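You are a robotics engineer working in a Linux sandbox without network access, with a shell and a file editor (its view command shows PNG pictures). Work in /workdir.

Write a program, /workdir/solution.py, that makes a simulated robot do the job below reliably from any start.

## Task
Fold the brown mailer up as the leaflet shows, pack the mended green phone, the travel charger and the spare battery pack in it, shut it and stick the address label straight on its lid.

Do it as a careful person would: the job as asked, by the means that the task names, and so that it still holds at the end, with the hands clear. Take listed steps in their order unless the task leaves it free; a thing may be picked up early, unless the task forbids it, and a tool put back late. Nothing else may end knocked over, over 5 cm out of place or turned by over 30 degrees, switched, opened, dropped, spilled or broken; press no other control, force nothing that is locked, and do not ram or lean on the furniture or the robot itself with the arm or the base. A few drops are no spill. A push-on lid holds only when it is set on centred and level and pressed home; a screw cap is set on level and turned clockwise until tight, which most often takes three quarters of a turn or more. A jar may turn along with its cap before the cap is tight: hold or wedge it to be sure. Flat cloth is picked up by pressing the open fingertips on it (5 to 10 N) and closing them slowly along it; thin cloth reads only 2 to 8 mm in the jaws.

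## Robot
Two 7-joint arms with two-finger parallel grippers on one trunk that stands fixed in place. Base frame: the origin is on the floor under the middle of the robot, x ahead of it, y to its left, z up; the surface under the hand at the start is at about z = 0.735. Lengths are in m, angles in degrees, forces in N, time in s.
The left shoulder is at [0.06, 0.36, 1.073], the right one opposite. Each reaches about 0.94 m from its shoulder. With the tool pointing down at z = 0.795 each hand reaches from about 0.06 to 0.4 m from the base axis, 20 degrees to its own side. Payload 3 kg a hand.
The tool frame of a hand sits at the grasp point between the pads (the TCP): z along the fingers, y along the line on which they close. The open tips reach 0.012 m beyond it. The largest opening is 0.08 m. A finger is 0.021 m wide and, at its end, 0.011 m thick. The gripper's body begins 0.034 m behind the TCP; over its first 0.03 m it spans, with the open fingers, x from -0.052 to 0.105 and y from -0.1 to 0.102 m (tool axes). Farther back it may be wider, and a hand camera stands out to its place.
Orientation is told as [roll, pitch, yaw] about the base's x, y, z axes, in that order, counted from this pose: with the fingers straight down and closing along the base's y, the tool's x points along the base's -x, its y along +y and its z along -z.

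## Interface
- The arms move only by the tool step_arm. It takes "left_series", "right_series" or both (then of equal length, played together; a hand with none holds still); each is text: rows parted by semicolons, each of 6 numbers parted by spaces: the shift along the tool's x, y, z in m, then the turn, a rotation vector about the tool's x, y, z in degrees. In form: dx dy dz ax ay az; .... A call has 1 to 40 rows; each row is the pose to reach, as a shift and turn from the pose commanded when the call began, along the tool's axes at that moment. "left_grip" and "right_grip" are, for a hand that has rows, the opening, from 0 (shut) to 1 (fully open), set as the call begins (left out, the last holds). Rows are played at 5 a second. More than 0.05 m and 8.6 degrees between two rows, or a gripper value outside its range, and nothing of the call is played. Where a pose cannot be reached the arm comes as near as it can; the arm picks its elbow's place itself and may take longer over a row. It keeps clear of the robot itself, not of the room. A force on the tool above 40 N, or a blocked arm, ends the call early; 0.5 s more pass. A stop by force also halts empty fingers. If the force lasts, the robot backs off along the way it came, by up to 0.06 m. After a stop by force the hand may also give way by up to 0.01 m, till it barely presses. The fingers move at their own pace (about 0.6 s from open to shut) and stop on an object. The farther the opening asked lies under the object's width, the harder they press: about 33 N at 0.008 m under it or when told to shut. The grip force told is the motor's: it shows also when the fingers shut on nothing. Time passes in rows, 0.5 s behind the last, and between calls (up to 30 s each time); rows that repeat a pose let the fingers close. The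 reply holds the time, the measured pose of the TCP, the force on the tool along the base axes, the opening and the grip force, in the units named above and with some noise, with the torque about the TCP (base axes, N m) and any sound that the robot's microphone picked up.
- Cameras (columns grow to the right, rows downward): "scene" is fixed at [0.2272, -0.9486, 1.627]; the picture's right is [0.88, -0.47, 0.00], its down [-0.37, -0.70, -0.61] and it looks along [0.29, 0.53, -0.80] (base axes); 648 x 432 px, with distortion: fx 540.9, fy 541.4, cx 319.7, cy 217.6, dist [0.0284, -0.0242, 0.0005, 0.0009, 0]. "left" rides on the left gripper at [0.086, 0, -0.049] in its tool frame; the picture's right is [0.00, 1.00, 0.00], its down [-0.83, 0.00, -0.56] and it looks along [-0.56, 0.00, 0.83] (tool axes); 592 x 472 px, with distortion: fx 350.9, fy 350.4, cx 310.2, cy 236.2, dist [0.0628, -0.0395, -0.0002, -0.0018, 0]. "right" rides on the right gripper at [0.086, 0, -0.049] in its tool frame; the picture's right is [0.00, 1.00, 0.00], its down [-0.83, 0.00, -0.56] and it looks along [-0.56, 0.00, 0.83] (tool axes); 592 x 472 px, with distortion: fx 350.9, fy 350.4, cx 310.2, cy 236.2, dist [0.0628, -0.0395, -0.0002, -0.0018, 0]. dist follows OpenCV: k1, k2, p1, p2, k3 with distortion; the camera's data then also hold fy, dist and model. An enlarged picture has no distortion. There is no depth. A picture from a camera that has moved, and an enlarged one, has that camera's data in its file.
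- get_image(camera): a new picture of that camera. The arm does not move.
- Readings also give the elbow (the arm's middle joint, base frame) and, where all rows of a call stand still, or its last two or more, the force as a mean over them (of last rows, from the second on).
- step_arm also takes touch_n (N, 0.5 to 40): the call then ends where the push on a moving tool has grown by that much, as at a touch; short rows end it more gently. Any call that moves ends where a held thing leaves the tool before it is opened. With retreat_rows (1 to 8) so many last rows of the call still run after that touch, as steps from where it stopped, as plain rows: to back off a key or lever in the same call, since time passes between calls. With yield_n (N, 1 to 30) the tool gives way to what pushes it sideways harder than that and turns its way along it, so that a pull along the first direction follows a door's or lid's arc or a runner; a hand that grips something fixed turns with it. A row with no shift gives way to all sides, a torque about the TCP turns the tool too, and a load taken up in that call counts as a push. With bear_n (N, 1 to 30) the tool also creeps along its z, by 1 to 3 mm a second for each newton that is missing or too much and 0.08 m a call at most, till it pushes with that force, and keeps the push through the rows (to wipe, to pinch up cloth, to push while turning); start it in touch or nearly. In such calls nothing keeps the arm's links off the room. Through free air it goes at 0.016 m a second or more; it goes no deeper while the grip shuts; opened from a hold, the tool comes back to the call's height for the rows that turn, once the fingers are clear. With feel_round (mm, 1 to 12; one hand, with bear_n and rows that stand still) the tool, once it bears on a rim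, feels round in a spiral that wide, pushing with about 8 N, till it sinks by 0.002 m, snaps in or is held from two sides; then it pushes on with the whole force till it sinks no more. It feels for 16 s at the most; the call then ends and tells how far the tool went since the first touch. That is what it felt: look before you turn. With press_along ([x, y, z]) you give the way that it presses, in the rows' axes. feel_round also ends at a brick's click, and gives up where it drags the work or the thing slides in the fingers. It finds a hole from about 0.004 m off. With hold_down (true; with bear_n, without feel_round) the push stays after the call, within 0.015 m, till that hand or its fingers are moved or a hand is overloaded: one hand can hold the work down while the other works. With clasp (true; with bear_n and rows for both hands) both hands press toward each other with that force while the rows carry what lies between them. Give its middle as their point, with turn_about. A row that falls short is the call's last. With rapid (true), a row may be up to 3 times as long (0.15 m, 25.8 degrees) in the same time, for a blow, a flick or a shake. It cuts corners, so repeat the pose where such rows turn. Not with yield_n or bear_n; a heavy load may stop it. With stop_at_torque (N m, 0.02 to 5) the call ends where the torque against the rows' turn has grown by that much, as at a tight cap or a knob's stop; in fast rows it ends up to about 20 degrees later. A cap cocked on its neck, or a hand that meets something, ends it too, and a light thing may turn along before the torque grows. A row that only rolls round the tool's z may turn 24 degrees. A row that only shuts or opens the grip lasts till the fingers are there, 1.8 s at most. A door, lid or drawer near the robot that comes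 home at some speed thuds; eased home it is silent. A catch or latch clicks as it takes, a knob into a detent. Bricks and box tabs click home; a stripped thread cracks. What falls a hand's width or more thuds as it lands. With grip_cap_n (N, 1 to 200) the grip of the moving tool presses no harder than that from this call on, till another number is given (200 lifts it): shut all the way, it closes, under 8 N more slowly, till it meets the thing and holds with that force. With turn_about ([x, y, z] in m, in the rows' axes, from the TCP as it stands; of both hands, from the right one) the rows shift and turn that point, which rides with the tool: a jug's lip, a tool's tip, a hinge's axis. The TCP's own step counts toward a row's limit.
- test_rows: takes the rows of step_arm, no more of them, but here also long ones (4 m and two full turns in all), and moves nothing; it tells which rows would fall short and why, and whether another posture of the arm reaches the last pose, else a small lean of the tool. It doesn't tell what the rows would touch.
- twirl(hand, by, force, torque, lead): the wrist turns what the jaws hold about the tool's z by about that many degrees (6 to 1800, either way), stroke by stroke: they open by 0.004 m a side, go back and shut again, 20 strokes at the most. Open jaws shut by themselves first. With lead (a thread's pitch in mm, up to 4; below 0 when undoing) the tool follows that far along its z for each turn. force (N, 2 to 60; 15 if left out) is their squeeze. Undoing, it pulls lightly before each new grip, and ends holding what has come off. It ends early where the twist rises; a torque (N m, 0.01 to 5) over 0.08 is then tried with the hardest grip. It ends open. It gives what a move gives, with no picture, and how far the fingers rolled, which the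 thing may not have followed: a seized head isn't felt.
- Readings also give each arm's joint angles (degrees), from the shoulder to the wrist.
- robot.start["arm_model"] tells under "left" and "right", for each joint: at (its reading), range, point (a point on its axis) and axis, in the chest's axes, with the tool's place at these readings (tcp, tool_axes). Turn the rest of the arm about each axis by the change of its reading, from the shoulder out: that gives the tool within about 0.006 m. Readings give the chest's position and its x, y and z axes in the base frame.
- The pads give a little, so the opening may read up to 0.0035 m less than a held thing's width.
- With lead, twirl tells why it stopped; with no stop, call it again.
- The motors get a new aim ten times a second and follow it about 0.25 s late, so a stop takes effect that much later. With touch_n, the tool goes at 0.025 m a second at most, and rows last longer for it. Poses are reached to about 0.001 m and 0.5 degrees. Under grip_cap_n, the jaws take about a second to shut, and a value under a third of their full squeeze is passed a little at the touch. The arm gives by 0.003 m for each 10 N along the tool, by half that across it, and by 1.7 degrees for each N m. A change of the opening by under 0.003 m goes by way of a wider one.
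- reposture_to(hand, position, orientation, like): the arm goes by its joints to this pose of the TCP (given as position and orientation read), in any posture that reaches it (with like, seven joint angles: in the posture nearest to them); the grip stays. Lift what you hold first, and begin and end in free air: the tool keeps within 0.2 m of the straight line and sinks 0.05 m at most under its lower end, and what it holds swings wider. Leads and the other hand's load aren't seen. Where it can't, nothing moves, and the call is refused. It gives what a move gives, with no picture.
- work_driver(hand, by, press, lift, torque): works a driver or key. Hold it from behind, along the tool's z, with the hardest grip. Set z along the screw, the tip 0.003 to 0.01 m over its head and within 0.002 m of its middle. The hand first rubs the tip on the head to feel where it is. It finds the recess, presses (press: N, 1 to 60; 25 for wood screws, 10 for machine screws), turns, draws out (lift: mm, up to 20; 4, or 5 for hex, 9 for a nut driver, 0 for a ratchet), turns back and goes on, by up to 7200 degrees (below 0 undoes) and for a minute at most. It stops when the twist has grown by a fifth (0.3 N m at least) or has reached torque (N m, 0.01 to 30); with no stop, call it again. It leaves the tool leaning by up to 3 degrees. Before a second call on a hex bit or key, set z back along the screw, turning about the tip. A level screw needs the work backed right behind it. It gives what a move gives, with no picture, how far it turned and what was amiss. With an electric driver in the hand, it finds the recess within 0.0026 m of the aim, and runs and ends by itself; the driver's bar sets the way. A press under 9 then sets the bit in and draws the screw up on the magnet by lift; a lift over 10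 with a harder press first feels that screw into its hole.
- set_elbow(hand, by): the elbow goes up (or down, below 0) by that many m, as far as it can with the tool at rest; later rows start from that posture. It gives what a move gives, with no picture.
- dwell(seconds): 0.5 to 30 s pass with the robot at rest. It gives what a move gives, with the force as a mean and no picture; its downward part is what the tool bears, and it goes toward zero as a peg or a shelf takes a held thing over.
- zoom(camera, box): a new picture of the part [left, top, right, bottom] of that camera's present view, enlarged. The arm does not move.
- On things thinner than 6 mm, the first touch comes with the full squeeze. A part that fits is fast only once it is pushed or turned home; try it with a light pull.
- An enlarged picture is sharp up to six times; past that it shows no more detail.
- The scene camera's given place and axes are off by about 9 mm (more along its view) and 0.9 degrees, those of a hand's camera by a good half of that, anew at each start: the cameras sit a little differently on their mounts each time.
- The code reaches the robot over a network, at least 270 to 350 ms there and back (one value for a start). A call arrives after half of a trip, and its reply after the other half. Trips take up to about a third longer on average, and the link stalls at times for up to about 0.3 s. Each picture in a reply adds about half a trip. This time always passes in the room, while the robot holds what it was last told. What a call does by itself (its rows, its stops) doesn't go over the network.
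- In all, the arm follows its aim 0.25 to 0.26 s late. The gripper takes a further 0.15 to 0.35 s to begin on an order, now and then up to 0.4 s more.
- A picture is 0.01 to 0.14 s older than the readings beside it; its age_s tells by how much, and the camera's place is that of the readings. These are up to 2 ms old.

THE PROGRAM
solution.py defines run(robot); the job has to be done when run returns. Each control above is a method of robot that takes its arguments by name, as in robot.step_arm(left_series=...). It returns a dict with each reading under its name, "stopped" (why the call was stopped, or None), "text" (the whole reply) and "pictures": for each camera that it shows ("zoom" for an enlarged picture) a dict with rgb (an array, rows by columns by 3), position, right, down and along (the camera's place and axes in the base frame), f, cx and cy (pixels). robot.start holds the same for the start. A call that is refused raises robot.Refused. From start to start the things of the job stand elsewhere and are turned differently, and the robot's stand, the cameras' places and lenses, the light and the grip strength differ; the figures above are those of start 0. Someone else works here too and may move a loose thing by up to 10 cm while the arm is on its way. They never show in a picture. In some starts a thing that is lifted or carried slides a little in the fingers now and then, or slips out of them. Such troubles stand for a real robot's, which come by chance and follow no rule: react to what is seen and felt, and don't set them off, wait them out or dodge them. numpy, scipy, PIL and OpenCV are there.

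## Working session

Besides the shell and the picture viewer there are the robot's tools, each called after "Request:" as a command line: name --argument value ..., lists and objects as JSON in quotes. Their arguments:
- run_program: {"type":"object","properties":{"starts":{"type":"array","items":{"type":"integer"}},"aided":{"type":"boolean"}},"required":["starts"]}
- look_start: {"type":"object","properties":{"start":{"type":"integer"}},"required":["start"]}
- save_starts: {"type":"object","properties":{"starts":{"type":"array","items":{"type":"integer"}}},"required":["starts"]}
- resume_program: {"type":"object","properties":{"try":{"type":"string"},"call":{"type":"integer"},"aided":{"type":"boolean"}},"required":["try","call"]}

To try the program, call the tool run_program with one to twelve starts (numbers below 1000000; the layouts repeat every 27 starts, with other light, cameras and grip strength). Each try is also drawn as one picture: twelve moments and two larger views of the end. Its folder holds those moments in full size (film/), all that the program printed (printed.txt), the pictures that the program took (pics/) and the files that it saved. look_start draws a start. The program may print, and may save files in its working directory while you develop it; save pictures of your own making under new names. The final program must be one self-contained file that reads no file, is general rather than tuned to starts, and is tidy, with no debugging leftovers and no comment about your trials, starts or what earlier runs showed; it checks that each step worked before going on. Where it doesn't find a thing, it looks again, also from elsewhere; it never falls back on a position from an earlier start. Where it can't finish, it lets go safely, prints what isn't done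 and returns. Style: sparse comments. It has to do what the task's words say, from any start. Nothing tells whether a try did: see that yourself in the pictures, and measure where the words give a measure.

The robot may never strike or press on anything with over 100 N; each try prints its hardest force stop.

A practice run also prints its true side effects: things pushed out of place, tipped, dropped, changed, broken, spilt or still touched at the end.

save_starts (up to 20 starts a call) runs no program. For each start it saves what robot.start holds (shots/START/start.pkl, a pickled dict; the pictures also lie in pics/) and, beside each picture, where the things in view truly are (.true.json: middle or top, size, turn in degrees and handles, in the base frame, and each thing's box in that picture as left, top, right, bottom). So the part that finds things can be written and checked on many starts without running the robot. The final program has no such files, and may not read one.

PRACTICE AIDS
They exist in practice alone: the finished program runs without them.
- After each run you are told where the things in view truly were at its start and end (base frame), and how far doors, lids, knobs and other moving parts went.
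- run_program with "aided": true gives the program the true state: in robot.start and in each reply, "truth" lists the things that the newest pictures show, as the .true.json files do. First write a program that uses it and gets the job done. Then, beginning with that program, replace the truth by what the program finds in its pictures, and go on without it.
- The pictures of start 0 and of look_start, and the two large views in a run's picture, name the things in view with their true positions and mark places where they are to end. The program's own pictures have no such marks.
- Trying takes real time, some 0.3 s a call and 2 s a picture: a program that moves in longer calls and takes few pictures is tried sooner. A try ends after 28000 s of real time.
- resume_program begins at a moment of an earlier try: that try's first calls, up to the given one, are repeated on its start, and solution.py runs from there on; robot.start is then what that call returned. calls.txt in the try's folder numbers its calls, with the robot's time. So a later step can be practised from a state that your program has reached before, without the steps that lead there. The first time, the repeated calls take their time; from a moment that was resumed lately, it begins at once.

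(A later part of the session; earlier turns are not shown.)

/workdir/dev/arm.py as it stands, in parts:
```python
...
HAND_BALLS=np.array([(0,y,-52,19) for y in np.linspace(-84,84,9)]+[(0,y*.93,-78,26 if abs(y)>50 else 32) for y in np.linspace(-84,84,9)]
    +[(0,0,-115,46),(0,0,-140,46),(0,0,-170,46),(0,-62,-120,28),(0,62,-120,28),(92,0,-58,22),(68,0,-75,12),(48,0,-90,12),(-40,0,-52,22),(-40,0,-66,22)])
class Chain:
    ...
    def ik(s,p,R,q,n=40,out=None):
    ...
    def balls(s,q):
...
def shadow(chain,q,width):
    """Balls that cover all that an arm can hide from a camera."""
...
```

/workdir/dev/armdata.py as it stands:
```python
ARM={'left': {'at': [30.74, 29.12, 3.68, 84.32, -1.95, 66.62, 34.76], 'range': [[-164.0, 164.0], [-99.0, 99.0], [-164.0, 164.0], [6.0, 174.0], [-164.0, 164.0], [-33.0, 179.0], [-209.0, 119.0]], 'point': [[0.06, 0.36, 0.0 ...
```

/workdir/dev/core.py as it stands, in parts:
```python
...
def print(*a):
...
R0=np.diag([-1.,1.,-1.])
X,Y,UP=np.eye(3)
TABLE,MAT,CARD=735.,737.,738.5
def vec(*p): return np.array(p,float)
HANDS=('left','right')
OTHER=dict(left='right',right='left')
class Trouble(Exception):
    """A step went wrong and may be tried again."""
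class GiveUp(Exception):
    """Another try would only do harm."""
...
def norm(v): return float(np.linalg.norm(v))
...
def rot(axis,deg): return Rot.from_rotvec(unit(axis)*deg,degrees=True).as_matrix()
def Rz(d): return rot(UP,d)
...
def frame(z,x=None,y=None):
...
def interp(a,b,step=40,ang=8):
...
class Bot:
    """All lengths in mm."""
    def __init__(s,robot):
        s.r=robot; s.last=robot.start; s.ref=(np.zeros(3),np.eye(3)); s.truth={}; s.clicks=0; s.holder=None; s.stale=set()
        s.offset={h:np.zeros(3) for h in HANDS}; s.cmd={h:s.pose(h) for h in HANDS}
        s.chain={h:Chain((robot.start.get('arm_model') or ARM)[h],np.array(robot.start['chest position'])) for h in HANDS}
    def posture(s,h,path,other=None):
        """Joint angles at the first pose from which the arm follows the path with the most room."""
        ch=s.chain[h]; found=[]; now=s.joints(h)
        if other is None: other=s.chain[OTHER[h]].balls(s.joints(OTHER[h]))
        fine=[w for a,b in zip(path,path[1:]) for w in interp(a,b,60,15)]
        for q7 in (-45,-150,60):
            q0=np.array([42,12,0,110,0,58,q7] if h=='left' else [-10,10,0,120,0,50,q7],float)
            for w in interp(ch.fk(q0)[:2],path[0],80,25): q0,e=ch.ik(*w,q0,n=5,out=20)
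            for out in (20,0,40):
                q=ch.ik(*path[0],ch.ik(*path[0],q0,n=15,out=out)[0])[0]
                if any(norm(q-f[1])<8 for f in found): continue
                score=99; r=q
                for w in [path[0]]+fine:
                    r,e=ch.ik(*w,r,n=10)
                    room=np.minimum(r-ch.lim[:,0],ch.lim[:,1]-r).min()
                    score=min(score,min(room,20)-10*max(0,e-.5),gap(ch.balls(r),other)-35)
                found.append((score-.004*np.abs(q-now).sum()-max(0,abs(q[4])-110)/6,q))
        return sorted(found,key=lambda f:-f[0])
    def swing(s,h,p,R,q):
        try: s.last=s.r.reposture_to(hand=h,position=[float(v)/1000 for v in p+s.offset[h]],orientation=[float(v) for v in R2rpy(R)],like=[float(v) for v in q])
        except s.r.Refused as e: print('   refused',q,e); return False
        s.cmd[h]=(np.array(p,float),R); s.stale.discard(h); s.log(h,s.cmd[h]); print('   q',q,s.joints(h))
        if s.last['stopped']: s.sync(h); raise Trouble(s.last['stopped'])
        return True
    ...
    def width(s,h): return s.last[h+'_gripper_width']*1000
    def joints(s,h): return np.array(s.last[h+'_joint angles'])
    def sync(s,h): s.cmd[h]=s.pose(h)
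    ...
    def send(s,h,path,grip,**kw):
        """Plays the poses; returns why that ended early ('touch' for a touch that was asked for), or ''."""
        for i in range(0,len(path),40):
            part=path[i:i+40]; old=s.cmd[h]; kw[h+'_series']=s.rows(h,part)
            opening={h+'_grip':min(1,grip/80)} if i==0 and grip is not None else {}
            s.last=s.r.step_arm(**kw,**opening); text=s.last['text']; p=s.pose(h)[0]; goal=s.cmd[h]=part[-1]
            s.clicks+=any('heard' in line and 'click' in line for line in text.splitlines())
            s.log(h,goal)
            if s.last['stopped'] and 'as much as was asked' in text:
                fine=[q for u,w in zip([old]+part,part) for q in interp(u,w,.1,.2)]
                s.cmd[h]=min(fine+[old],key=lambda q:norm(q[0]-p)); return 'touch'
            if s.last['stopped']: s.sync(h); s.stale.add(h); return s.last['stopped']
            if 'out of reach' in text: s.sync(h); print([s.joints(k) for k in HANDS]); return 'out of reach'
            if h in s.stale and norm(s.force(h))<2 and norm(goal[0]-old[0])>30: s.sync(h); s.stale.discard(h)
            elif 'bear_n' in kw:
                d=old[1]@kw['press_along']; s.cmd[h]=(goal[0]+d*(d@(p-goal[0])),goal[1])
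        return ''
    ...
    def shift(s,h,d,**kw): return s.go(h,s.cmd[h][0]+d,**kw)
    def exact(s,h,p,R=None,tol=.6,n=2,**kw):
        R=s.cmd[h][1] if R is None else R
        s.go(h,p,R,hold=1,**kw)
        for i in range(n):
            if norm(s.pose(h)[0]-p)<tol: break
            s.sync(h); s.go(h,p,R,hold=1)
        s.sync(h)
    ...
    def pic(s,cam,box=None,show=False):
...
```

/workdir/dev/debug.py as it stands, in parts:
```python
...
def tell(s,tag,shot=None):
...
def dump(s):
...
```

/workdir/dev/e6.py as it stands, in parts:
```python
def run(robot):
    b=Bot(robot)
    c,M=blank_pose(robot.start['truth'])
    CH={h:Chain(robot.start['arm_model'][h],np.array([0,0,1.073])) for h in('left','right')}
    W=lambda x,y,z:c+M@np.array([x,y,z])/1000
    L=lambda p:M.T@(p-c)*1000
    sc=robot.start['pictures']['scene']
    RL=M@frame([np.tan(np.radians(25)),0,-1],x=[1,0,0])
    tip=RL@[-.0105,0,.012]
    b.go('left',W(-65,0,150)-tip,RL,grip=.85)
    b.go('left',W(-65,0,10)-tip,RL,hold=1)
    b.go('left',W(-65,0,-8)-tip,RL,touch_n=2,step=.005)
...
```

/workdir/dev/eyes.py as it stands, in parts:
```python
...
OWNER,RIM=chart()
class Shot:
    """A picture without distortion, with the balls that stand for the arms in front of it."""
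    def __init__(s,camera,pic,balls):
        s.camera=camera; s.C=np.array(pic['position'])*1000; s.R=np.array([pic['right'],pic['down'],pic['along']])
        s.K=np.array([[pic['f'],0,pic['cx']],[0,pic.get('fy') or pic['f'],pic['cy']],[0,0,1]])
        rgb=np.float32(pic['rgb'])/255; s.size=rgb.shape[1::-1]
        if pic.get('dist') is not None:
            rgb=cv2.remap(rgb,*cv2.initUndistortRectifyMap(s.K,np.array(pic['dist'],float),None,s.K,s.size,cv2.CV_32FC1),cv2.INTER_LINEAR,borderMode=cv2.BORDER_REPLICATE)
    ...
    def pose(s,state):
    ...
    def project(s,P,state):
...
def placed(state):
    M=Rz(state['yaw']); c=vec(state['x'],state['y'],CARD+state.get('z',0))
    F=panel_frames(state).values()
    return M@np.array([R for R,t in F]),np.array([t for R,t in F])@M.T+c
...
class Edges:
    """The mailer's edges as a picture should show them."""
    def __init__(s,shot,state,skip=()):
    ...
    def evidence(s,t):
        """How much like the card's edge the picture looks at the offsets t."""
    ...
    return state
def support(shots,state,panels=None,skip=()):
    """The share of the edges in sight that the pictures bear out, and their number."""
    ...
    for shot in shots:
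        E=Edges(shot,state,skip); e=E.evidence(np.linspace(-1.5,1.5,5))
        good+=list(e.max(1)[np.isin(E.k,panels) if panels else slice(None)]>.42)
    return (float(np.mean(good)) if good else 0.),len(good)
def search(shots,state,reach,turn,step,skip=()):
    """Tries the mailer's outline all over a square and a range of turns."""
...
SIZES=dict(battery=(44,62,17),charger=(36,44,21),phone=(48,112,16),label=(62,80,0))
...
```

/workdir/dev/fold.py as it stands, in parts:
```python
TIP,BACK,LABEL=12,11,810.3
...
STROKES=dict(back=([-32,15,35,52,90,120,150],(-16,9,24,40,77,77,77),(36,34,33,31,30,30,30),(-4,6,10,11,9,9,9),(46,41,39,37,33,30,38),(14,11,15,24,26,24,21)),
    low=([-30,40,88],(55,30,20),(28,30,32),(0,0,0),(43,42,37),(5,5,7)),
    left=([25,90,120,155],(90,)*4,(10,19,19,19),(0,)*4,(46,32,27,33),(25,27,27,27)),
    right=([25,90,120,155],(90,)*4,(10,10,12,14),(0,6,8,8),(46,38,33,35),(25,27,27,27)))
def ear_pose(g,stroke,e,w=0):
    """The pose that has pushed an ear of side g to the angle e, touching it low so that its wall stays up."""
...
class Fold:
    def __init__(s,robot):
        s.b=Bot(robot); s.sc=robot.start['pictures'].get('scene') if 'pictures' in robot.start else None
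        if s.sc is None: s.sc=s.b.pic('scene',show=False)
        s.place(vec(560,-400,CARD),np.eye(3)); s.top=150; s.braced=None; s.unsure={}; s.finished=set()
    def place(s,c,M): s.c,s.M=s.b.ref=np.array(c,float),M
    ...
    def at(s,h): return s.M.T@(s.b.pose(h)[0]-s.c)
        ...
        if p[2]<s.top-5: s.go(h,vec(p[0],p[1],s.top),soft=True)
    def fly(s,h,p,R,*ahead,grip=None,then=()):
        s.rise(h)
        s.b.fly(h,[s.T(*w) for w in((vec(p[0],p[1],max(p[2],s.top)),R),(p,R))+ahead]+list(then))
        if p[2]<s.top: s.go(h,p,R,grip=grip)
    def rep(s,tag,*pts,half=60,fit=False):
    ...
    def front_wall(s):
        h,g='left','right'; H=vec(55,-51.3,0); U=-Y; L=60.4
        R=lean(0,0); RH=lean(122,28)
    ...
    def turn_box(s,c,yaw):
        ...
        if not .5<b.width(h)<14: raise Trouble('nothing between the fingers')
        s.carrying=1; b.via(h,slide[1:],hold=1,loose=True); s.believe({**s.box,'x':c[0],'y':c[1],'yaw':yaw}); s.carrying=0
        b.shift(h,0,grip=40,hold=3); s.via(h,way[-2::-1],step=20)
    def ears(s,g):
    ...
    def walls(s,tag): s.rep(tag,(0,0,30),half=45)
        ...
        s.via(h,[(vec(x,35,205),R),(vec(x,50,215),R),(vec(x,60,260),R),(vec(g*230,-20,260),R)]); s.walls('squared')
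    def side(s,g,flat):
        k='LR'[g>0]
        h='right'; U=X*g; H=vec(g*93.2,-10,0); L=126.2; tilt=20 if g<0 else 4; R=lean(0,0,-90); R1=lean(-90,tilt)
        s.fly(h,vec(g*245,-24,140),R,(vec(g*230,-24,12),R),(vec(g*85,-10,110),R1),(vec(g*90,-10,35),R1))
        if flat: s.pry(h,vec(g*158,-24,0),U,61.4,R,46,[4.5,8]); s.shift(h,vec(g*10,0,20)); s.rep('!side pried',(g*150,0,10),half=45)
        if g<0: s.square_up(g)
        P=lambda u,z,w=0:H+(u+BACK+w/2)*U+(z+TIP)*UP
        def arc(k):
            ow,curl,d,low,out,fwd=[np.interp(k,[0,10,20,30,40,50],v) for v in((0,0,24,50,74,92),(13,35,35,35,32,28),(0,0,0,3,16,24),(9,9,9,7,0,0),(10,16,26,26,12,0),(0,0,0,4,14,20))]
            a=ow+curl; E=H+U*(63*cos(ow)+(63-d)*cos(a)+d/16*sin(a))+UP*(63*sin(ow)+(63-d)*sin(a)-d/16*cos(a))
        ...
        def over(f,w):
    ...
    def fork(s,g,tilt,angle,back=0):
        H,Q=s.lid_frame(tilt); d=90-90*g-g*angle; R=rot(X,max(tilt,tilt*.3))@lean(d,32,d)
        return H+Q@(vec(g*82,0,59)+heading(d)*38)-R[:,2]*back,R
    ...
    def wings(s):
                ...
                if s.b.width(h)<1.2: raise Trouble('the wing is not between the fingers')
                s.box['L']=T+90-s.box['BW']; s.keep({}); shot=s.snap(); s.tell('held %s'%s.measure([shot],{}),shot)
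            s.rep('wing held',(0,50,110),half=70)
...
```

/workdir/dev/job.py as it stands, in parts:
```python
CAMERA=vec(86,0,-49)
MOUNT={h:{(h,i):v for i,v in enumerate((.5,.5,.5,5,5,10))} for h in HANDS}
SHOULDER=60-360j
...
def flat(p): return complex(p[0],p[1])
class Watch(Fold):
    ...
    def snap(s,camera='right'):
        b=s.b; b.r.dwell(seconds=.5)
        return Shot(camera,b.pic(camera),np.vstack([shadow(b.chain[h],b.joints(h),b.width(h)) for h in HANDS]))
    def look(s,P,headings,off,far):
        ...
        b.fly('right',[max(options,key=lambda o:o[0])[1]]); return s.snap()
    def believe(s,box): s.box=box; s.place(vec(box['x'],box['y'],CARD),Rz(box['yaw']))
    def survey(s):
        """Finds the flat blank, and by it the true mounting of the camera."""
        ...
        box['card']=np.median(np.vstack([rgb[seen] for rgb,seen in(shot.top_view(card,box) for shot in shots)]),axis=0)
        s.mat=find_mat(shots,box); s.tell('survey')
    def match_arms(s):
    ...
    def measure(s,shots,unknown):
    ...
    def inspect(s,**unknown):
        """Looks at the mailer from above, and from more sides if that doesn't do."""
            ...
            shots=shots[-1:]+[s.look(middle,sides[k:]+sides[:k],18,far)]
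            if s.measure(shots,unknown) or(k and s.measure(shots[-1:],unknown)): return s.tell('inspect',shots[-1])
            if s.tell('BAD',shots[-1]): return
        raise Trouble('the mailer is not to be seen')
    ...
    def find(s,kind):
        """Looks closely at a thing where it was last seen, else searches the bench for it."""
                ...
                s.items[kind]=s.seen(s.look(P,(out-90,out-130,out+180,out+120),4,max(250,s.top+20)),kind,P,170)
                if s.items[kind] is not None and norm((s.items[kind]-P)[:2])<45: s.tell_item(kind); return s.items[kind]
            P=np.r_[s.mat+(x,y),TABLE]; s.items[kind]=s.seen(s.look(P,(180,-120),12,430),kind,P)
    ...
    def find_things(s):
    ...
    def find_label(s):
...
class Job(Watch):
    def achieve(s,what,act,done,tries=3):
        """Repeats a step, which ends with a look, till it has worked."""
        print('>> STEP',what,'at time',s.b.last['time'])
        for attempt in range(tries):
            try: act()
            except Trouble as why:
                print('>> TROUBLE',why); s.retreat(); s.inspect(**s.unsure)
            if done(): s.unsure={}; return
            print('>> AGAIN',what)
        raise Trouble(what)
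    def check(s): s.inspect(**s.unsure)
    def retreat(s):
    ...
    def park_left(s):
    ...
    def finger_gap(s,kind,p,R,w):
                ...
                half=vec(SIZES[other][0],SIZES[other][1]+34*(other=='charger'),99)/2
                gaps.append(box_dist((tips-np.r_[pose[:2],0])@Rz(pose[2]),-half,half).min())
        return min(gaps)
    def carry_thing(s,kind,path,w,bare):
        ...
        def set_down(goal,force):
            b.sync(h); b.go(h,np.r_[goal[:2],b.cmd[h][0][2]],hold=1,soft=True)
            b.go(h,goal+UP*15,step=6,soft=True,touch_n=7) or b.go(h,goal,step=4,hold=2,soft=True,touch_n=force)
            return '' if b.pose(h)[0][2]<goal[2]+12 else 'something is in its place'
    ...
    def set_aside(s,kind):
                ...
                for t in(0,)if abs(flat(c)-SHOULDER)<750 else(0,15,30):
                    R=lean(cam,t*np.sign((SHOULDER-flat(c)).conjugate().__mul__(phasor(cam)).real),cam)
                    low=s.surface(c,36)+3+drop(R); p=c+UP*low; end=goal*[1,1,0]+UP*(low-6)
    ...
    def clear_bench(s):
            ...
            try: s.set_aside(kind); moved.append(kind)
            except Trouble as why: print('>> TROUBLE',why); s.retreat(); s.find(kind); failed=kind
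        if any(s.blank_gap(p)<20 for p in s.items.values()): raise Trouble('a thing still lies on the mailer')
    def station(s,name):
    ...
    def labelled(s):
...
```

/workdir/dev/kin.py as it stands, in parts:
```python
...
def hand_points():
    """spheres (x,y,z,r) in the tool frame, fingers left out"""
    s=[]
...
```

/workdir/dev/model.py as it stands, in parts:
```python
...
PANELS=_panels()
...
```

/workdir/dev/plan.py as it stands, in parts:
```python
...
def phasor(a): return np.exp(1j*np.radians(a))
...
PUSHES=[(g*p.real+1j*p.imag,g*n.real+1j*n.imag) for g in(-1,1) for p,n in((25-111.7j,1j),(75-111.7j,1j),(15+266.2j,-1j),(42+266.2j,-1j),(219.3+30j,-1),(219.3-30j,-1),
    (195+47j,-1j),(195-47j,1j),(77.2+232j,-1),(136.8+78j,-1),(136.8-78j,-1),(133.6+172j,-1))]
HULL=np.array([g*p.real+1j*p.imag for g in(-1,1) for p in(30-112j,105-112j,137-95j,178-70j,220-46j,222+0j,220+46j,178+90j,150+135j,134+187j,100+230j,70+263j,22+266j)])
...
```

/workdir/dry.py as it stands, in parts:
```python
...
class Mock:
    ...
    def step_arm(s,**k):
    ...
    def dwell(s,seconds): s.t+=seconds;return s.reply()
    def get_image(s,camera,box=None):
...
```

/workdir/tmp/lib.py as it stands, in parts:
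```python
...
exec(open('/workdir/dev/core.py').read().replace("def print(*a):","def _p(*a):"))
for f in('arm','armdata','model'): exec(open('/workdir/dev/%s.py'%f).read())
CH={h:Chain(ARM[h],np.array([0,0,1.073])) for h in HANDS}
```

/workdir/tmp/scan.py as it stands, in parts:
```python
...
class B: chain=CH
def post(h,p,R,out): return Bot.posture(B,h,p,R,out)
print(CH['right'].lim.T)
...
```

```bash
mkdir -p /workdir/final; cd /workdir; cat > final/build.py <<'E'
"""one-off: compact dev source -> readable source"""
import ast,re,sys,io,tokenize
sys.path.insert(0,'/workdir/final')
from notes import *
src=''.join(open('/workdir/dev/%s.py'%n).read() for n in 'core arm model eyes plan fold job'.split())
for old,new in SUBS:
    assert src.count(old)==1,(src.count(old),old); src=src.replace(old,new)
tree=ast.parse(src+EXTRA)
DROP={'rep','tell','tell_item','keep','log','walls'}
def is_debug(n):
    if isinstance(n,ast.Expr) and isinstance(n.value,ast.Call):
        f=n.value.func
        return isinstance(f,ast.Name) and f.id=='print' or isinstance(f,ast.Attribute) and f.attr in DROP
    return isinstance(n,ast.Assign) and isinstance(n.targets[0],ast.Attribute) and n.targets[0].attr=='carrying'
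for n in ast.walk(tree):
    for fld in('body','orelse','finalbody'):
        v=getattr(n,fld,None)
        if isinstance(v,list) and v:
            w=[x for x in v if not is_debug(x)]; assert w,ast.unparse(n)
            for i,x in enumerate(w):
                if isinstance(x,ast.Assign) and isinstance(x.value,ast.Lambda) and isinstance(x.targets[0],ast.Name):
                    w[i]=ast.FunctionDef(name=x.targets[0].id,args=x.value.args,body=[ast.Return(x.value.body)],decorator_list=[],type_params=[],lineno=0)
            setattr(n,fld,w)
top={}; meth={}
for n in tree.body:
    if isinstance(n,ast.ClassDef):
        top[n.name]=n
        for m in n.body:
            if isinstance(m,ast.FunctionDef): meth[('Job' if n.name in('Fold','Watch','Job','More') else n.name),m.name]=m
    elif isinstance(n,ast.FunctionDef): top[n.name]=n
    elif isinstance(n,ast.Assign):
        t=n.targets[0]; top[(t.elts[0] if isinstance(t,ast.Tuple) else t).id]=n
def rename(fn,table):
    used={x.id for x in ast.walk(fn) if isinstance(x,ast.Name)}|{x.arg for x in ast.walk(fn) if isinstance(x,ast.arg)}|{x.name for x in ast.walk(fn) if isinstance(x,ast.FunctionDef) and x is not fn}
    table={a:b for a,b in table.items() if a in used}
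    assert len(set(table.values()))==len(table),(fn.name,table)
    for a,b in table.items(): assert b not in used or b in table,(fn.name,a,b)
    for x in ast.walk(fn):
        if isinstance(x,ast.Name): x.id=table.get(x.id,x.id)
        elif isinstance(x,ast.arg): x.arg=table.get(x.arg,x.arg)
        elif isinstance(x,ast.FunctionDef) and x is not fn: x.name=table.get(x.name,x.name)
def pairs(t): return dict(w.split('=') for w in t.split())
def doc(n,text):
    if text is None: return
    if ast.get_docstring(n): n.body.pop(0)
    if text: n.body.insert(0,ast.Expr(ast.Constant(text)))
for (cls,name),m in meth.items():
    for x in ast.walk(m):
        if isinstance(x,ast.Attribute):
            if isinstance(x.value,ast.Name) and x.value.id=='s': x.attr=ATTRS.get(cls,{}).get(x.attr,x.attr)
    for x in ast.walk(m):
        if isinstance(x,ast.Attribute) and cls=='Job' and ast.unparse(x.value) in('b','s.bot'): x.attr=ATTRS['Bot'].get(x.attr,x.attr)
    table={'s':'self'}
    if cls in('Bot','Job'): table['h']='hand'
    if cls=='Job' and re.search(r'\bb = s\.bot',ast.unparse(m)): table['b']='bot'
    key=cls+'.'+name; table.update(pairs(NAMES.pop(key,''))); rename(m,table); doc(m,DOCS.pop(key,None)); m.name=ATTRS.get(cls,{}).get(name,name)
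for name,n in top.items():
    if isinstance(n,ast.FunctionDef): rename(n,pairs(NAMES.pop(name,''))); doc(n,DOCS.pop(name,None))
for x in ast.walk(tree):
    if isinstance(x,ast.Name): x.id=GLOBALS.get(x.id,x.id)
    if isinstance(x,ast.FunctionDef): x.name=GLOBALS.get(x.name,x.name)
class U(ast._Unparser):
    def bare(s,v):
        if isinstance(v,ast.Tuple) and len(v.elts)>1: s.set_precedence(ast._Precedence.TUPLE,v)
    def visit_Assign(s,n): s.bare(n.value); super().visit_Assign(n)
    def visit_Return(s,n): s.bare(n.value); super().visit_Return(n)
    def visit_BoolOp(s,n):
        P=ast._Precedence; op='and' if isinstance(n.op,ast.And) else 'or'
        with s.require_parens(P.AND if op=='and' else P.OR,n):
            for i,v in enumerate(n.values):
                if i: s.write(' %s '%op)
                s.set_precedence(P.NOT,v); s.traverse(v)
    def visit_Call(s,n):
        if len(n.args)==1 and not n.keywords and isinstance(n.args[0],ast.GeneratorExp):
            s.set_precedence(ast._Precedence.ATOM,n.func); s.traverse(n.func); s.traverse(n.args[0])
        else: super().visit_Call(n)
WIDTH=120
def breaks(line):
    out=[]; stack=[]; prev=None; lam=0
    for t in tokenize.generate_tokens(io.StringIO(line+'\n').readline):
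        c=t.start[1]; s=t.string
        if t.type==tokenize.OP and s in'([{': stack.append(c)
        elif t.type==tokenize.OP and s in')]}': stack.pop()
        elif prev and line[c-1:c]==' ' and line[c+len(s):c+len(s)+1]==' ' and prev.string not in(',','=','return'):
            r={'for':0,'if':1,'else':1,'or':2,'and':3,'+':5,'-':5,'&':5,'|':5,'*':6,'/':6,'@':6}.get(s)
            if r is not None: out.append((c,tuple(stack),r))
        if s==',' and t.type==tokenize.OP: out.append((c+2,tuple(stack),1.5))
        if s.strip(): prev=t
    return out
def layout(line):
    B=[b for b in breaks(line) if b[1]]; best={}
    def go(start,indent,cols,depth):
        if indent+len(line)-start<=WIDTH: return 0,[' '*indent+line[start:]]
        if depth>14: return 1e9,[]
        key=start,indent
        if key in best: return best[key]
        res=(1e9,[])
        for c,st,r in B:
            n=indent+c-1-start
            if c<=start+3 or n>WIDTH: continue
            new={**cols,**{o:indent+o-start for o in st if o>=start}}
            if new[st[-1]]>92: continue
            cost,rest=go(c,new[st[-1]]+1,new,depth+1); cost+=9+len(st)*7+r*1.2+max(0,85-n)*.06+(WIDTH-n)*.002
            if cost<res[0]: res=cost,[(' '*indent+line[start:c]).rstrip()]+rest
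        best[key]=res; return res
    return go(0,0,{},0)
def wrap(line):
    if len(line)<=WIDTH or line.lstrip().startswith('"""'): return [line]
    options=[layout(line)]
    m=re.match(r'(\s*(?:return |[\w\.\[\]\', \*]+? \+?= ))(.*)$',line) or re.match(r'(\s*(?:if |for [\w, ]+ in ))(.*):$',line)
    if m: c,l=layout(m[1]+'('+m[2]+')'+line[m.end(2):]); options.append((c+2,l))
    cost,lines=min(options); assert cost<1e9,line
    return lines
def text(n):
    ast.fix_missing_locations(n); t=U().visit(n); assert ast.dump(ast.parse(t).body[0])==ast.dump(ast.parse(ast.unparse(n)).body[0])
    L=t.strip('\n').split('\n'); out=[]; nested=None
    for l in L:
        ind=len(l)-len(l.lstrip())
        if l and nested is not None and ind<=nested:
            if out[-1]: out.append('')
            nested=None
        if l.lstrip().startswith('def ') and ind>(4 if isinstance(n,ast.ClassDef) else 0):
            nested=ind
            if len(out)>1 and not out[-1] and out[-2].endswith(':'): out.pop()
        out+=wrap(l)
    return '\n'.join(out)
parts=[HEAD]; last=None
for item in LAYOUT:
    if isinstance(item,str) and item.startswith('#'): parts.append(('\n\n' if last!='const' or item.startswith('# --') else '')+item+'\n'); last='const'; continue
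    for name in(item.split() if isinstance(item,str) else[item]):
        if isinstance(name,tuple):
            cls,base,d,ms=name; key=cls if cls in('Bot','Chain','Shot','Edges') else 'Job'
            n=ast.ClassDef(name=cls,bases=[ast.Name(base)] if base else[],keywords=[],decorator_list=[],type_params=[],body=[ast.Expr(ast.Constant(d))]+[meth.pop((key,m)) for m in ms.split()]); top.pop(cls,None)
        else: n=top.pop(name)
        const=isinstance(n,ast.Assign)
        parts.append(('' if const and last=='const' else '\n\n')+text(n)+'\n'); last='const' if const else 'def'
out=''.join(parts).replace('say(','print(')
open('/workdir/final/gen.py','w').write(out); compile(out,'gen','exec')
print('left out',list(top),list(meth),list(DOCS),list(NAMES)); print(out.count('\n'),'lines',len(out))
E
cat > final/notes.py <<'E'
HEAD='''"""Folds the mailer up, packs the phone, the charger and the battery in it, shuts it and labels it.

Lengths are in mm, angles in degrees and forces in N. A pose is a pair (position, matrix of the tool's axes).
The mailer's frame has its origin in the middle of its base, x toward its right wall and y toward its lid.
"""
import itertools
from functools import partial

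import cv2
import numpy as np
from scipy.spatial.transform import Rotation as Rot
'''
SUBS=[
("s.r=robot; s.last=robot.start; s.ref=(np.zeros(3),np.eye(3)); s.truth={}; s.clicks=0","s.r=robot; s.room=room; s.last=robot.start; s.clicks=0"),
('''    """All lengths in mm."""\n    def __init__(s,robot):''',"    def __init__(s,robot,room):"),
("(robot.start.get('arm_model') or ARM)[h]","robot.start['arm_model'][h]"),
("def posture(s,h,path,other=None):","def posture(s,h,path):"),
("if other is None: other=s.chain","other=s.chain"),
("q0,e=ch.ik(*w,q0,n=5,out=20)","q0=ch.ik(*w,q0,n=5,out=20)[0]"),
("except s.r.Refused as e:","except s.r.Refused:"),
("s.last=s.r.step_arm(**kw,**opening); text=","try: s.last=s.r.step_arm(**kw,**opening)\n            except s.r.Refused as why: s.sync(h); raise Trouble(str(why)) from why\n            text="),
("def exact(s,h,p,R=None,tol=.6,n=2,**kw):\n        R=s.cmd[h][1] if R is None else R\n        s.go(h,p,R,hold=1,**kw)\n        for i in range(n):\n            if norm(s.pose(h)[0]-p)<tol: break","def exact(s,h,p,R):\n        s.go(h,p,R,hold=1)\n        for _ in range(2):\n            if norm(s.pose(h)[0]-p)<.6: break"),
("b=s.b; b.r.dwell(seconds=.5)\n        return Shot(camera,b.pic(camera),np.vstack([shadow(b.chain[h],b.joints(h),b.width(h)) for h in HANDS]))","b=s.b; b.r.dwell(seconds=.5); arms=np.vstack([shadow(b.chain[h],b.joints(h),b.width(h)) for h in HANDS])\n        return Shot(camera,b.r.get_image(camera=camera)['pictures'][camera],arms)"),
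("    def __init__(s,robot):\n        super().__init__(robot); s.box={}; s.items={}; s.mat=None; s.label=None; s.doubted=0; s.b.room=s.room\n",""),
("s.b=Bot(robot); s.sc=robot.start['pictures'].get('scene') if 'pictures' in robot.start else None\n        if s.sc is None: s.sc=s.b.pic('scene',show=False)\n        s.place(vec(560,-400,CARD),np.eye(3)); s.top=150; s.braced=None; s.unsure={}; s.finished=set()",
 "s.b=Bot(robot,s.room); s.box={}; s.c,s.M=vec(0,0,CARD),np.eye(3); s.mat=s.label=None; s.items={}; s.doubted=0; s.top=150; s.braced=s.way_out=None; s.unsure={}; s.finished=set()"),
("s.box=box; s.place(vec(box['x'],box['y'],CARD),Rz(box['yaw']))","s.box=box; s.c,s.M=vec(box['x'],box['y'],CARD),Rz(box['yaw'])"),
("def fly(s,h,p,R,*ahead,grip=None,then=()):","def fly(s,h,p,R,*ahead,grip=None):"),("+ahead]+list(then))","+ahead])"),
("return s.tell('inspect',shots[-1])\n            if s.tell('BAD',shots[-1]): return","return"),
("shot=s.snap(); s.tell('held %s'%s.measure([shot],{}),shot)","s.measure([s.snap()],{})"),
("def support(shots,state,panels=None,skip=()):","def support(shots,state):"),
("E=Edges(shot,state,skip); e=E.evidence(np.linspace(-1.5,1.5,5))\n        good+=list(e.max(1)[np.isin(E.k,panels) if panels else slice(None)]>.42)","good+=list(Edges(shot,state).evidence(np.linspace(-1.5,1.5,5)).max(1)>.42)"),
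("CARD+state.get('z',0))","CARD)"),
("(SHOULDER-flat(c)).conjugate().__mul__(phasor(cam)).real","((SHOULDER-flat(c)).conjugate()*phasor(cam)).real"),
("    def achieve(s,what,act,done,tries=3):","    def achieve(s,what,act,done):"),
("for attempt in range(tries):","for _ in range(4):"),
("print('>> TROUBLE',why); s.retreat(); s.inspect(**s.unsure)","say('While %s: %s.'%(what,why)); s.retreat()\n                if s.box: s.check()"),
("        raise Trouble(what)","        raise GiveUp(what+' did not work')"),
("except Trouble as why: print('>> TROUBLE',why); s.retreat(); s.find(kind)","except Trouble as why: say('While setting the %s aside: %s.'%(kind,why)); s.retreat(); s.find(kind)"),
("except Trouble as why: print('>> TROUBLE',why); s.retreat()\n","except Trouble as why: say('While sliding the mailer: %s.'%why); s.retreat()\n"),
("b.go(h,goal+UP*15,step=6,soft=True,touch_n=7) or b.go(","if not b.go(h,goal+UP*15,step=6,soft=True,touch_n=7): b.go("),
("h,g='left','right'; H=vec(55","h,g='left','right'; H=vec(55"),
("def arc(k):\n            ow,curl,d,low,out,fwd=[np.interp(k,","def arc(k):\n            ow,curl,d,low,out,fwd=[np.interp(k,"),
("    def side(s,g,flat):\n        k='LR'[g>0]\n","    def side(s,g,flat):\n"),
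("H=vec(g*93.2,-10,0); L=126.2; tilt","H=vec(g*93.2,-10,0); tilt"),
("def side(s,g,flat):","def side(s,g,flat_):"),("if flat: s.pry","if flat_: s.pry"),
("R=rot(X,max(tilt,tilt*.3))@","R=rot(X,max(tilt,tilt*.3))@"),
]
EXTRA='''
class More:
    def prepare(s): s.park_left(); s.survey(); s.find_label(); s.find_things(); s.clear_bench(); s.inspect(); s.finished.add('survey')
    def angle(s,*panels): return sum(s.box.get(k,0) for k in panels)
    def ears_in(s,g):
        k='LR'[g>0]
        return k+'E' in s.finished and min(s.angle(k+'FE'),s.angle(k+'BE'))>62
    def steps(s):
        """The job as a list of (what, how, check)."""
        return [('finding the things',s.prepare,lambda:'survey' in s.finished),
            ('raising the front wall',s.raise_front,lambda:s.angle('FW')>74),
            ('raising the back wall',s.raise_back,lambda:s.angle('BW')>76),
            ('folding the left ears in',partial(s.fold_ears,-1),partial(s.ears_in,-1)),
            ('locking the left wall',partial(s.raise_side,-1),lambda:'L' in s.finished),
            ('folding the right ears in',partial(s.fold_ears,1),partial(s.ears_in,1)),
            ('locking the right wall',partial(s.raise_side,1),lambda:'R' in s.finished),
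            ('bending the lid back',s.open_lid,lambda:s.angle('L')<-24),
            ('packing the battery',partial(s.pack,'battery'),partial(s.packed,'battery')),
            ('packing the charger',partial(s.pack,'charger'),partial(s.packed,'charger')),
            ('packing the phone',partial(s.pack,'phone'),partial(s.packed,'phone')),
            ('shutting the lid',s.close_lid,lambda:'lid' in s.finished and s.angle('BW','L')>168),
            ('sticking the label on',s.stick_label,s.labelled)]
def run(robot):
    job=Job(robot); steps=job.steps()
    try:
        while steps: job.achieve(*steps[0]); steps.pop(0)
    except (Trouble,GiveUp) as why: say('Stopped: %s.'%why)
    finally:
        try: job.retreat()
        except Trouble as why: say('The hands could not be drawn clear: %s.'%why)
    if steps: say('Not done: %s.'%', '.join(step[0] for step in steps))
    else: say('The mailer is folded, packed, shut and labelled.')
'''
GLOBALS=dict(rpy2R='axes_of',R2rpy='rpy_of',R0='TOOL_DOWN',_panels='blank_panels',skew='cross_matrix',BACK='FINGER',LABEL='FEEDER_TOP',box_dist='box_distance',interp='between')
ATTRS=dict(Bot=dict(r='robot',cmd='aim'),Job=dict(b='bot',c='centre',M='axes',T='to_base',F='force',top='safe_z',front_wall='fold_front_wall',back_wall='fold_back_wall',ears='bend_ears',side='roll_side_wall',wings='fold_wings',lid_back='bend_lid_back',shut='shut_lid',unsqueeze='release_wing'),
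  Chain=dict(lim='limits',pt='points',ax='axes',p='tcp',R='tool'))
NAMES={
'Bot.posture':'ch=chain w=pose r=moved e=miss','Bot.fly':'ch=chain','Bot.send':'old=start','Bot.rows':'Ra=R0',
'Chain.balls':'w=wrist k=flange ex=links','Chain.ik':'pp=at RR=axes','blank_panels':'','_panels':'P=panels n=k g=side m=mirrored','panel_frames':'ang=angles F=frames par=parent piv=pivot ax=axis pts=_',
'ear_pose':'g=side e=angle H=hinge w=width','lean':'d=toward t=tilt x=camera','drop':'w=width','against':'w=width','view':'a=toward',
'Job.pry':'H=hinge U=out L=length ang=angle P=point','Job.crease':'k=side',
'Job.front_wall':'g=holder H=hinge U=out L=length RH=holding P=point','Job.back_wall':'g=holder U=out RH=holding','Job.swing_back_wall':'H=hinge U=out',
'Job.turn_box':'c=goal d=short','Job.ears':'g=side W=width','Job.square_up':'g=side','Job.side':'g=side U=outward H=hinge P=point flat_=lies_flat ow=wall E=edge fwd=forward R1=leaning',
'Job.lock':'g=side','Job.lid_back':'P=pose','Job.fork':'g=side H=hinge','Job.straddle':'g=side H=hinge','Job.wings':'g=side T=tilt','Job.unsqueeze':'g=side T=tilt','Job.corner':'H=hinge',
'Job.shut':'T=upright W=width D=deep H=hinge a=begin e=end','Job.take_label':'L=place F=ahead P=pose','Job.lay_label':'g=holder RG=holding',
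'Job.brace':'g=side','Job.fold_ears':'g=side','Job.raise_side':'g=side','Job.ears_in':'g=side','Job.finger_gap':'w=width','Job.carry_thing':'w=width','Job.set_aside':'w=width t=tilt','Job.pack':'w=width d=short',
'Job.still_there':'w=wide l=long','Job.labelled':'skew=askew','Job.drag_clear':'w=pose',
}
DOCS={
'frame':'Tool axes with the given z, and x as near as can be to the given one.','interp':'The poses from a to b, in steps of at most step and ang.',
'gap':'The least distance between two sets of balls.','Chain.fk':"The tool's pose, and a point and the axis of each joint.",
'Chain.ik':'Joint angles near q for a pose, with the elbow swung outward by out, and by how much they miss it.','Chain.balls':'Balls (x, y, z, radius) that cover the hand and the forearm.',
'Bot.swing':'Goes to a pose by the joints; False if the robot refuses.','Bot.exact':"Goes to a pose and takes up the arm's own error.",'Bot.sync':'Takes the measured pose as the one aimed at.',
'_panels':'Each panel of the flat blank as (parent, point of its hinge, axis of its hinge, outline).','panel_frames':"Each panel's turn and shift away from the flat blank, at these hinge angles.",
'box_dist':'The distances of points from a block; below 0 inside it.','placed':"The panels' turns and shifts in the base frame.",'merit':'How well a state suits the pictures.',
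'Shot.pose':"The camera's place and axes, with the state's correction of its mounting.",'find_mat':"The middle of the mat, beside which the leaflet and the label feeder stand.",
'Job.level':"Brings the TCP to a height over the mailer's base.",'Job.front_wall':'Pries the front wall up and creases it so far that it springs back to upright.',
'Job.back_wall':'Pries the tuck flap up, so that a finger can get under the lid and raise the back wall by it.','Job.ears':"Bends a side's back ear and front ear in.",
'Job.square_up':"Pushes the front and back walls upright, so that the ears lie between the side wall's layers.",'Job.side':'Raises a side wall and rolls its inner half over the ears.',
'Job.lock':"Squeezes a side wall's two halves together and presses its tab down till it clicks into the base.",'Job.lid_back':'Bends the lid back, out of the way of the packing.',
'Job.lid_frame':"A point of the lid's hinge, and the lid's turn forward from upright.",'Job.fork':'The pose with a lid wing between the fingers, turned in by the angle.',
'Job.straddle':"The pose with a finger on each side of the lid, u in from the lid's side.",'Job.wings':'Folds both lid wings in, while the other hand holds the lid.',
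'Job.corner':'The pose with a finger on the lid and one on the tuck flap, which bends the flap over.','Job.shut':'Bends the tuck flap and brings the lid down, with the flap behind the front wall.',
'Job.take_label':'Peels the label off the feeder by its free end.','Job.lay_label':'Lays the label on the lid from its far end, and pins it there while the hand lets go.',
'Job.surface':None,'Job.retreat':'Lets go and draws both hands clear; the one that holds the mailer down goes last.','Job.clear_bench':'Sets aside what lies where the mailer has to be turned and folded.',
'Job.push_blank':'One push at the edge of the flat blank, toward its place for the first fold.','Job.still_there':'Whether the thing shows under the open fingers; a place that two looks agreed on is trusted.',
'Job.clear_line':'The y beyond which things are out of the way of the folding.','Job.blank_gap':'How far a point lies outside the flat blank.','Job.look':'A picture of P from the first of the headings that the right arm reaches well.',
}
LAYOUT=['# ---- Geometry','R0 X TABLE HANDS OTHER Trouble GiveUp vec sin norm unit turn_of phasor flat heading span grid rot Rz rotvec rpy2R R2rpy frame interp box_dist'.replace('sin ','sin cos '),
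'# ---- The arms','TIP CAMERA SHOULDER HAND_BALLS skew',('Chain',None,"One arm's kinematics.",'__init__ fk ik balls'),'gap shadow lean drop against view',
('Bot',None,'Moves the hands through poses in the base frame.','__init__ pose force width joints sync posture swing fly rows send via go shift exact touch bear'),
'# ---- The mailer','_panels PANELS panel_frames family placed chart OWNER STROKES ear_pose',
'# ---- Seeing','POSE MOUNT SIZES',('Shot',None,'A picture without distortion, with the balls that stand for the arms in front of it.','__init__ pose project inside sees sample top_view'),'warmth first_hit',
('Edges',None,"The mailer's edges as a picture should show them.",'__init__ shifts evidence'),'refine support search merit scan apart fit_mailer coloured disc outlines thing_mask spot find_mat',
'# ---- Sliding the flat blank','WEIGHT PUSHES HULL pushed plan_push',
'# ---- The job',('Hands',None,"What is known of the bench, and moves in the mailer's frame.",'__init__ believe angle room T at aim F via go shift touch rise fly creep level hold let_go unbrace park_left park_right retreat'),
('Watch','Hands',"Finds things with the hands' cameras.",'snap look survey match_arms measure inspect check confirm glance on_bench seen still_there find find_things find_label packed labelled'),
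('Fold','Watch','The strokes that fold, shut and label the mailer.','pry crease front_wall back_wall swing_back_wall turn_box ears square_up side lock lid_back push_phone lid_frame fork straddle wings unsqueeze corner shut push_box take_label label_pose lay_label press_label'),
('Job','Fold','The steps of the job, each with its check.','surface blank_gap finger_gap carry_thing clear_line in_the_way free_place set_aside clear_bench station stands_at push_blank align bring brace prepare raise_front raise_back fold_ears ears_in raise_side open_lid drag_clear pack close_lid stick_label achieve steps'),'run']
E
python3 final/build.py
```

```text
Traceback (most recent call last):
  File "/workdir/final/build.py", line 19, in <module>
    w=[x for x in v if not is_debug(x)]; assert w,ast.unparse(n)
                                                ^
AssertionError: def walls(s, tag):
    s.rep(tag, (0, 0, 30), half=45)
```

```bash
cd /workdir; python3 - <<'E'
p='final/notes.py'; t=open(p).read()
t=t.replace('''SUBS=[\n''','''SUBS=[\n("    def walls(s,tag): s.rep(tag,(0,0,30),half=45)\\n",""),\n''')
open(p,'w').write(t)
E
python3 final/build.py
```

```text
Traceback (most recent call last):
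  File "/workdir/final/build.py", line 19, in <module>
    w=[x for x in v if not is_debug(x)]; assert w,ast.unparse(n)
                                                ^
AssertionError: if show:
    print('  pic #%d' % s.r._n, cam, ' '.join(('%s=%.0f' % (short(k), t['now']) for k, t in sorted(s.truth.items()) if 'now' in t)), [(t['centre'], t['yaw'], t['tilt']) for k, t in s.truth.items() if k == 'brown mailer'])
```

```bash
cd /workdir; sed -i 's/; assert w,ast.unparse(n)/ or [ast.Pass()]/' final/build.py; python3 final/build.py; grep -n "pass$" final/gen.py; awk 'length>120' final/gen.py | cut -c1-160
```

```text
Traceback (most recent call last):
  File "/workdir/final/build.py", line 56, in <module>
    key=cls+'.'+name; table.update(pairs(NAMES.pop(key,''))); rename(m,table); doc(m,DOCS.pop(key,None)); m.name=ATTRS.get(cls,{}).get(name,name)
                                                              ~~~~~~^^^^^^^^^
  File "/workdir/final/build.py", line 37, in rename
    for a,b in table.items(): assert b not in used or b in table,(fn.name,a,b)
                                     ^^^^^^^^^^^^^^^^^^^^^^^^^^^
AssertionError: ('push_blank', 'h', 'hand')
grep: final/gen.py: No such file or directory
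awk: fatal: cannot open file `final/gen.py' for reading: No such file or directory
```

```bash
cd /workdir; sed -i "s/^'Job.still_there':'w=wide/'Job.push_blank':'hand=balls','Job.still_there':'w=wide/" final/notes.py; sed -i 's/    for a,b in table.items(): assert b not in used or b in table,(fn.name,a,b)/    for a,b in list(table.items()):\n        if b in used and b not in table: print("CLASH",fn.name,a,b); del table[a]/' final/build.py; python3 final/build.py; grep -n "pass$" final/gen.py; awk 'length>120' final/gen.py | cut -c1-160
```

```text
Traceback (most recent call last):
  File "/workdir/final/build.py", line 137, in <module>
    parts.append(('' if const and last=='const' else '\n\n')+text(n)+'\n'); last='const' if const else 'def'
                                                             ~~~~^^^
  File "/workdir/final/build.py", line 126, in text
    out+=wrap(l)
         ~~~~^^^
  File "/workdir/final/build.py", line 113, in wrap
    cost,lines=min(options); assert cost<1e9,line
                                    ^^^^^^^^
AssertionError: STROKES = dict(back=([-32, 15, 35, 52, 90, 120, 150], (-16, 9, 24, 40, 77, 77, 77), (36, 34, 33, 31, 30, 30, 30), (-4, 6, 10, 11, 9, 9, 9), (46, 41, 39, 37, 33, 30, 38), (14, 11, 15, 24, 26, 24, 21)), low=([-30, 40, 88], (55, 30, 20), (28, 30, 32), (0, 0, 0), (43, 42, 37), (5, 5, 7)), left=([25, 90, 120, 155], (90,) * 4, (10, 19, 19, 19), (0,) * 4, (46, 32, 27, 33), (25, 27, 27, 27)), right=([25, 90, 120, 155], (90,) * 4, (10, 10, 12, 14), (0, 6, 8, 8), (46, 38, 33, 35), (25, 27, 27, 27)))
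grep: final/gen.py: No such file or directory
awk: fatal: cannot open file `final/gen.py' for reading: No such file or directory
```

```bash
cd /workdir; sed -i '/if depth>14/d' final/build.py; python3 final/build.py; grep -n "pass$" final/gen.py; awk 'length>120' final/gen.py | cut -c1-160
```

```text
left out ['_log', 'print', 'short', 'project', 'zoom_at', 'blank_pose', 'panel_cloud', 'hand_dist', 'More'] [('Bot', 'log'), ('Bot', 'pic'), ('Job', 'place'), ('Job', 'rep')] [] ['blank_panels']
2173 lines 99243
    """Where that thing lies, with its top at the centre's height: a list of (misfit, x, y, heading of its short side)."""
```

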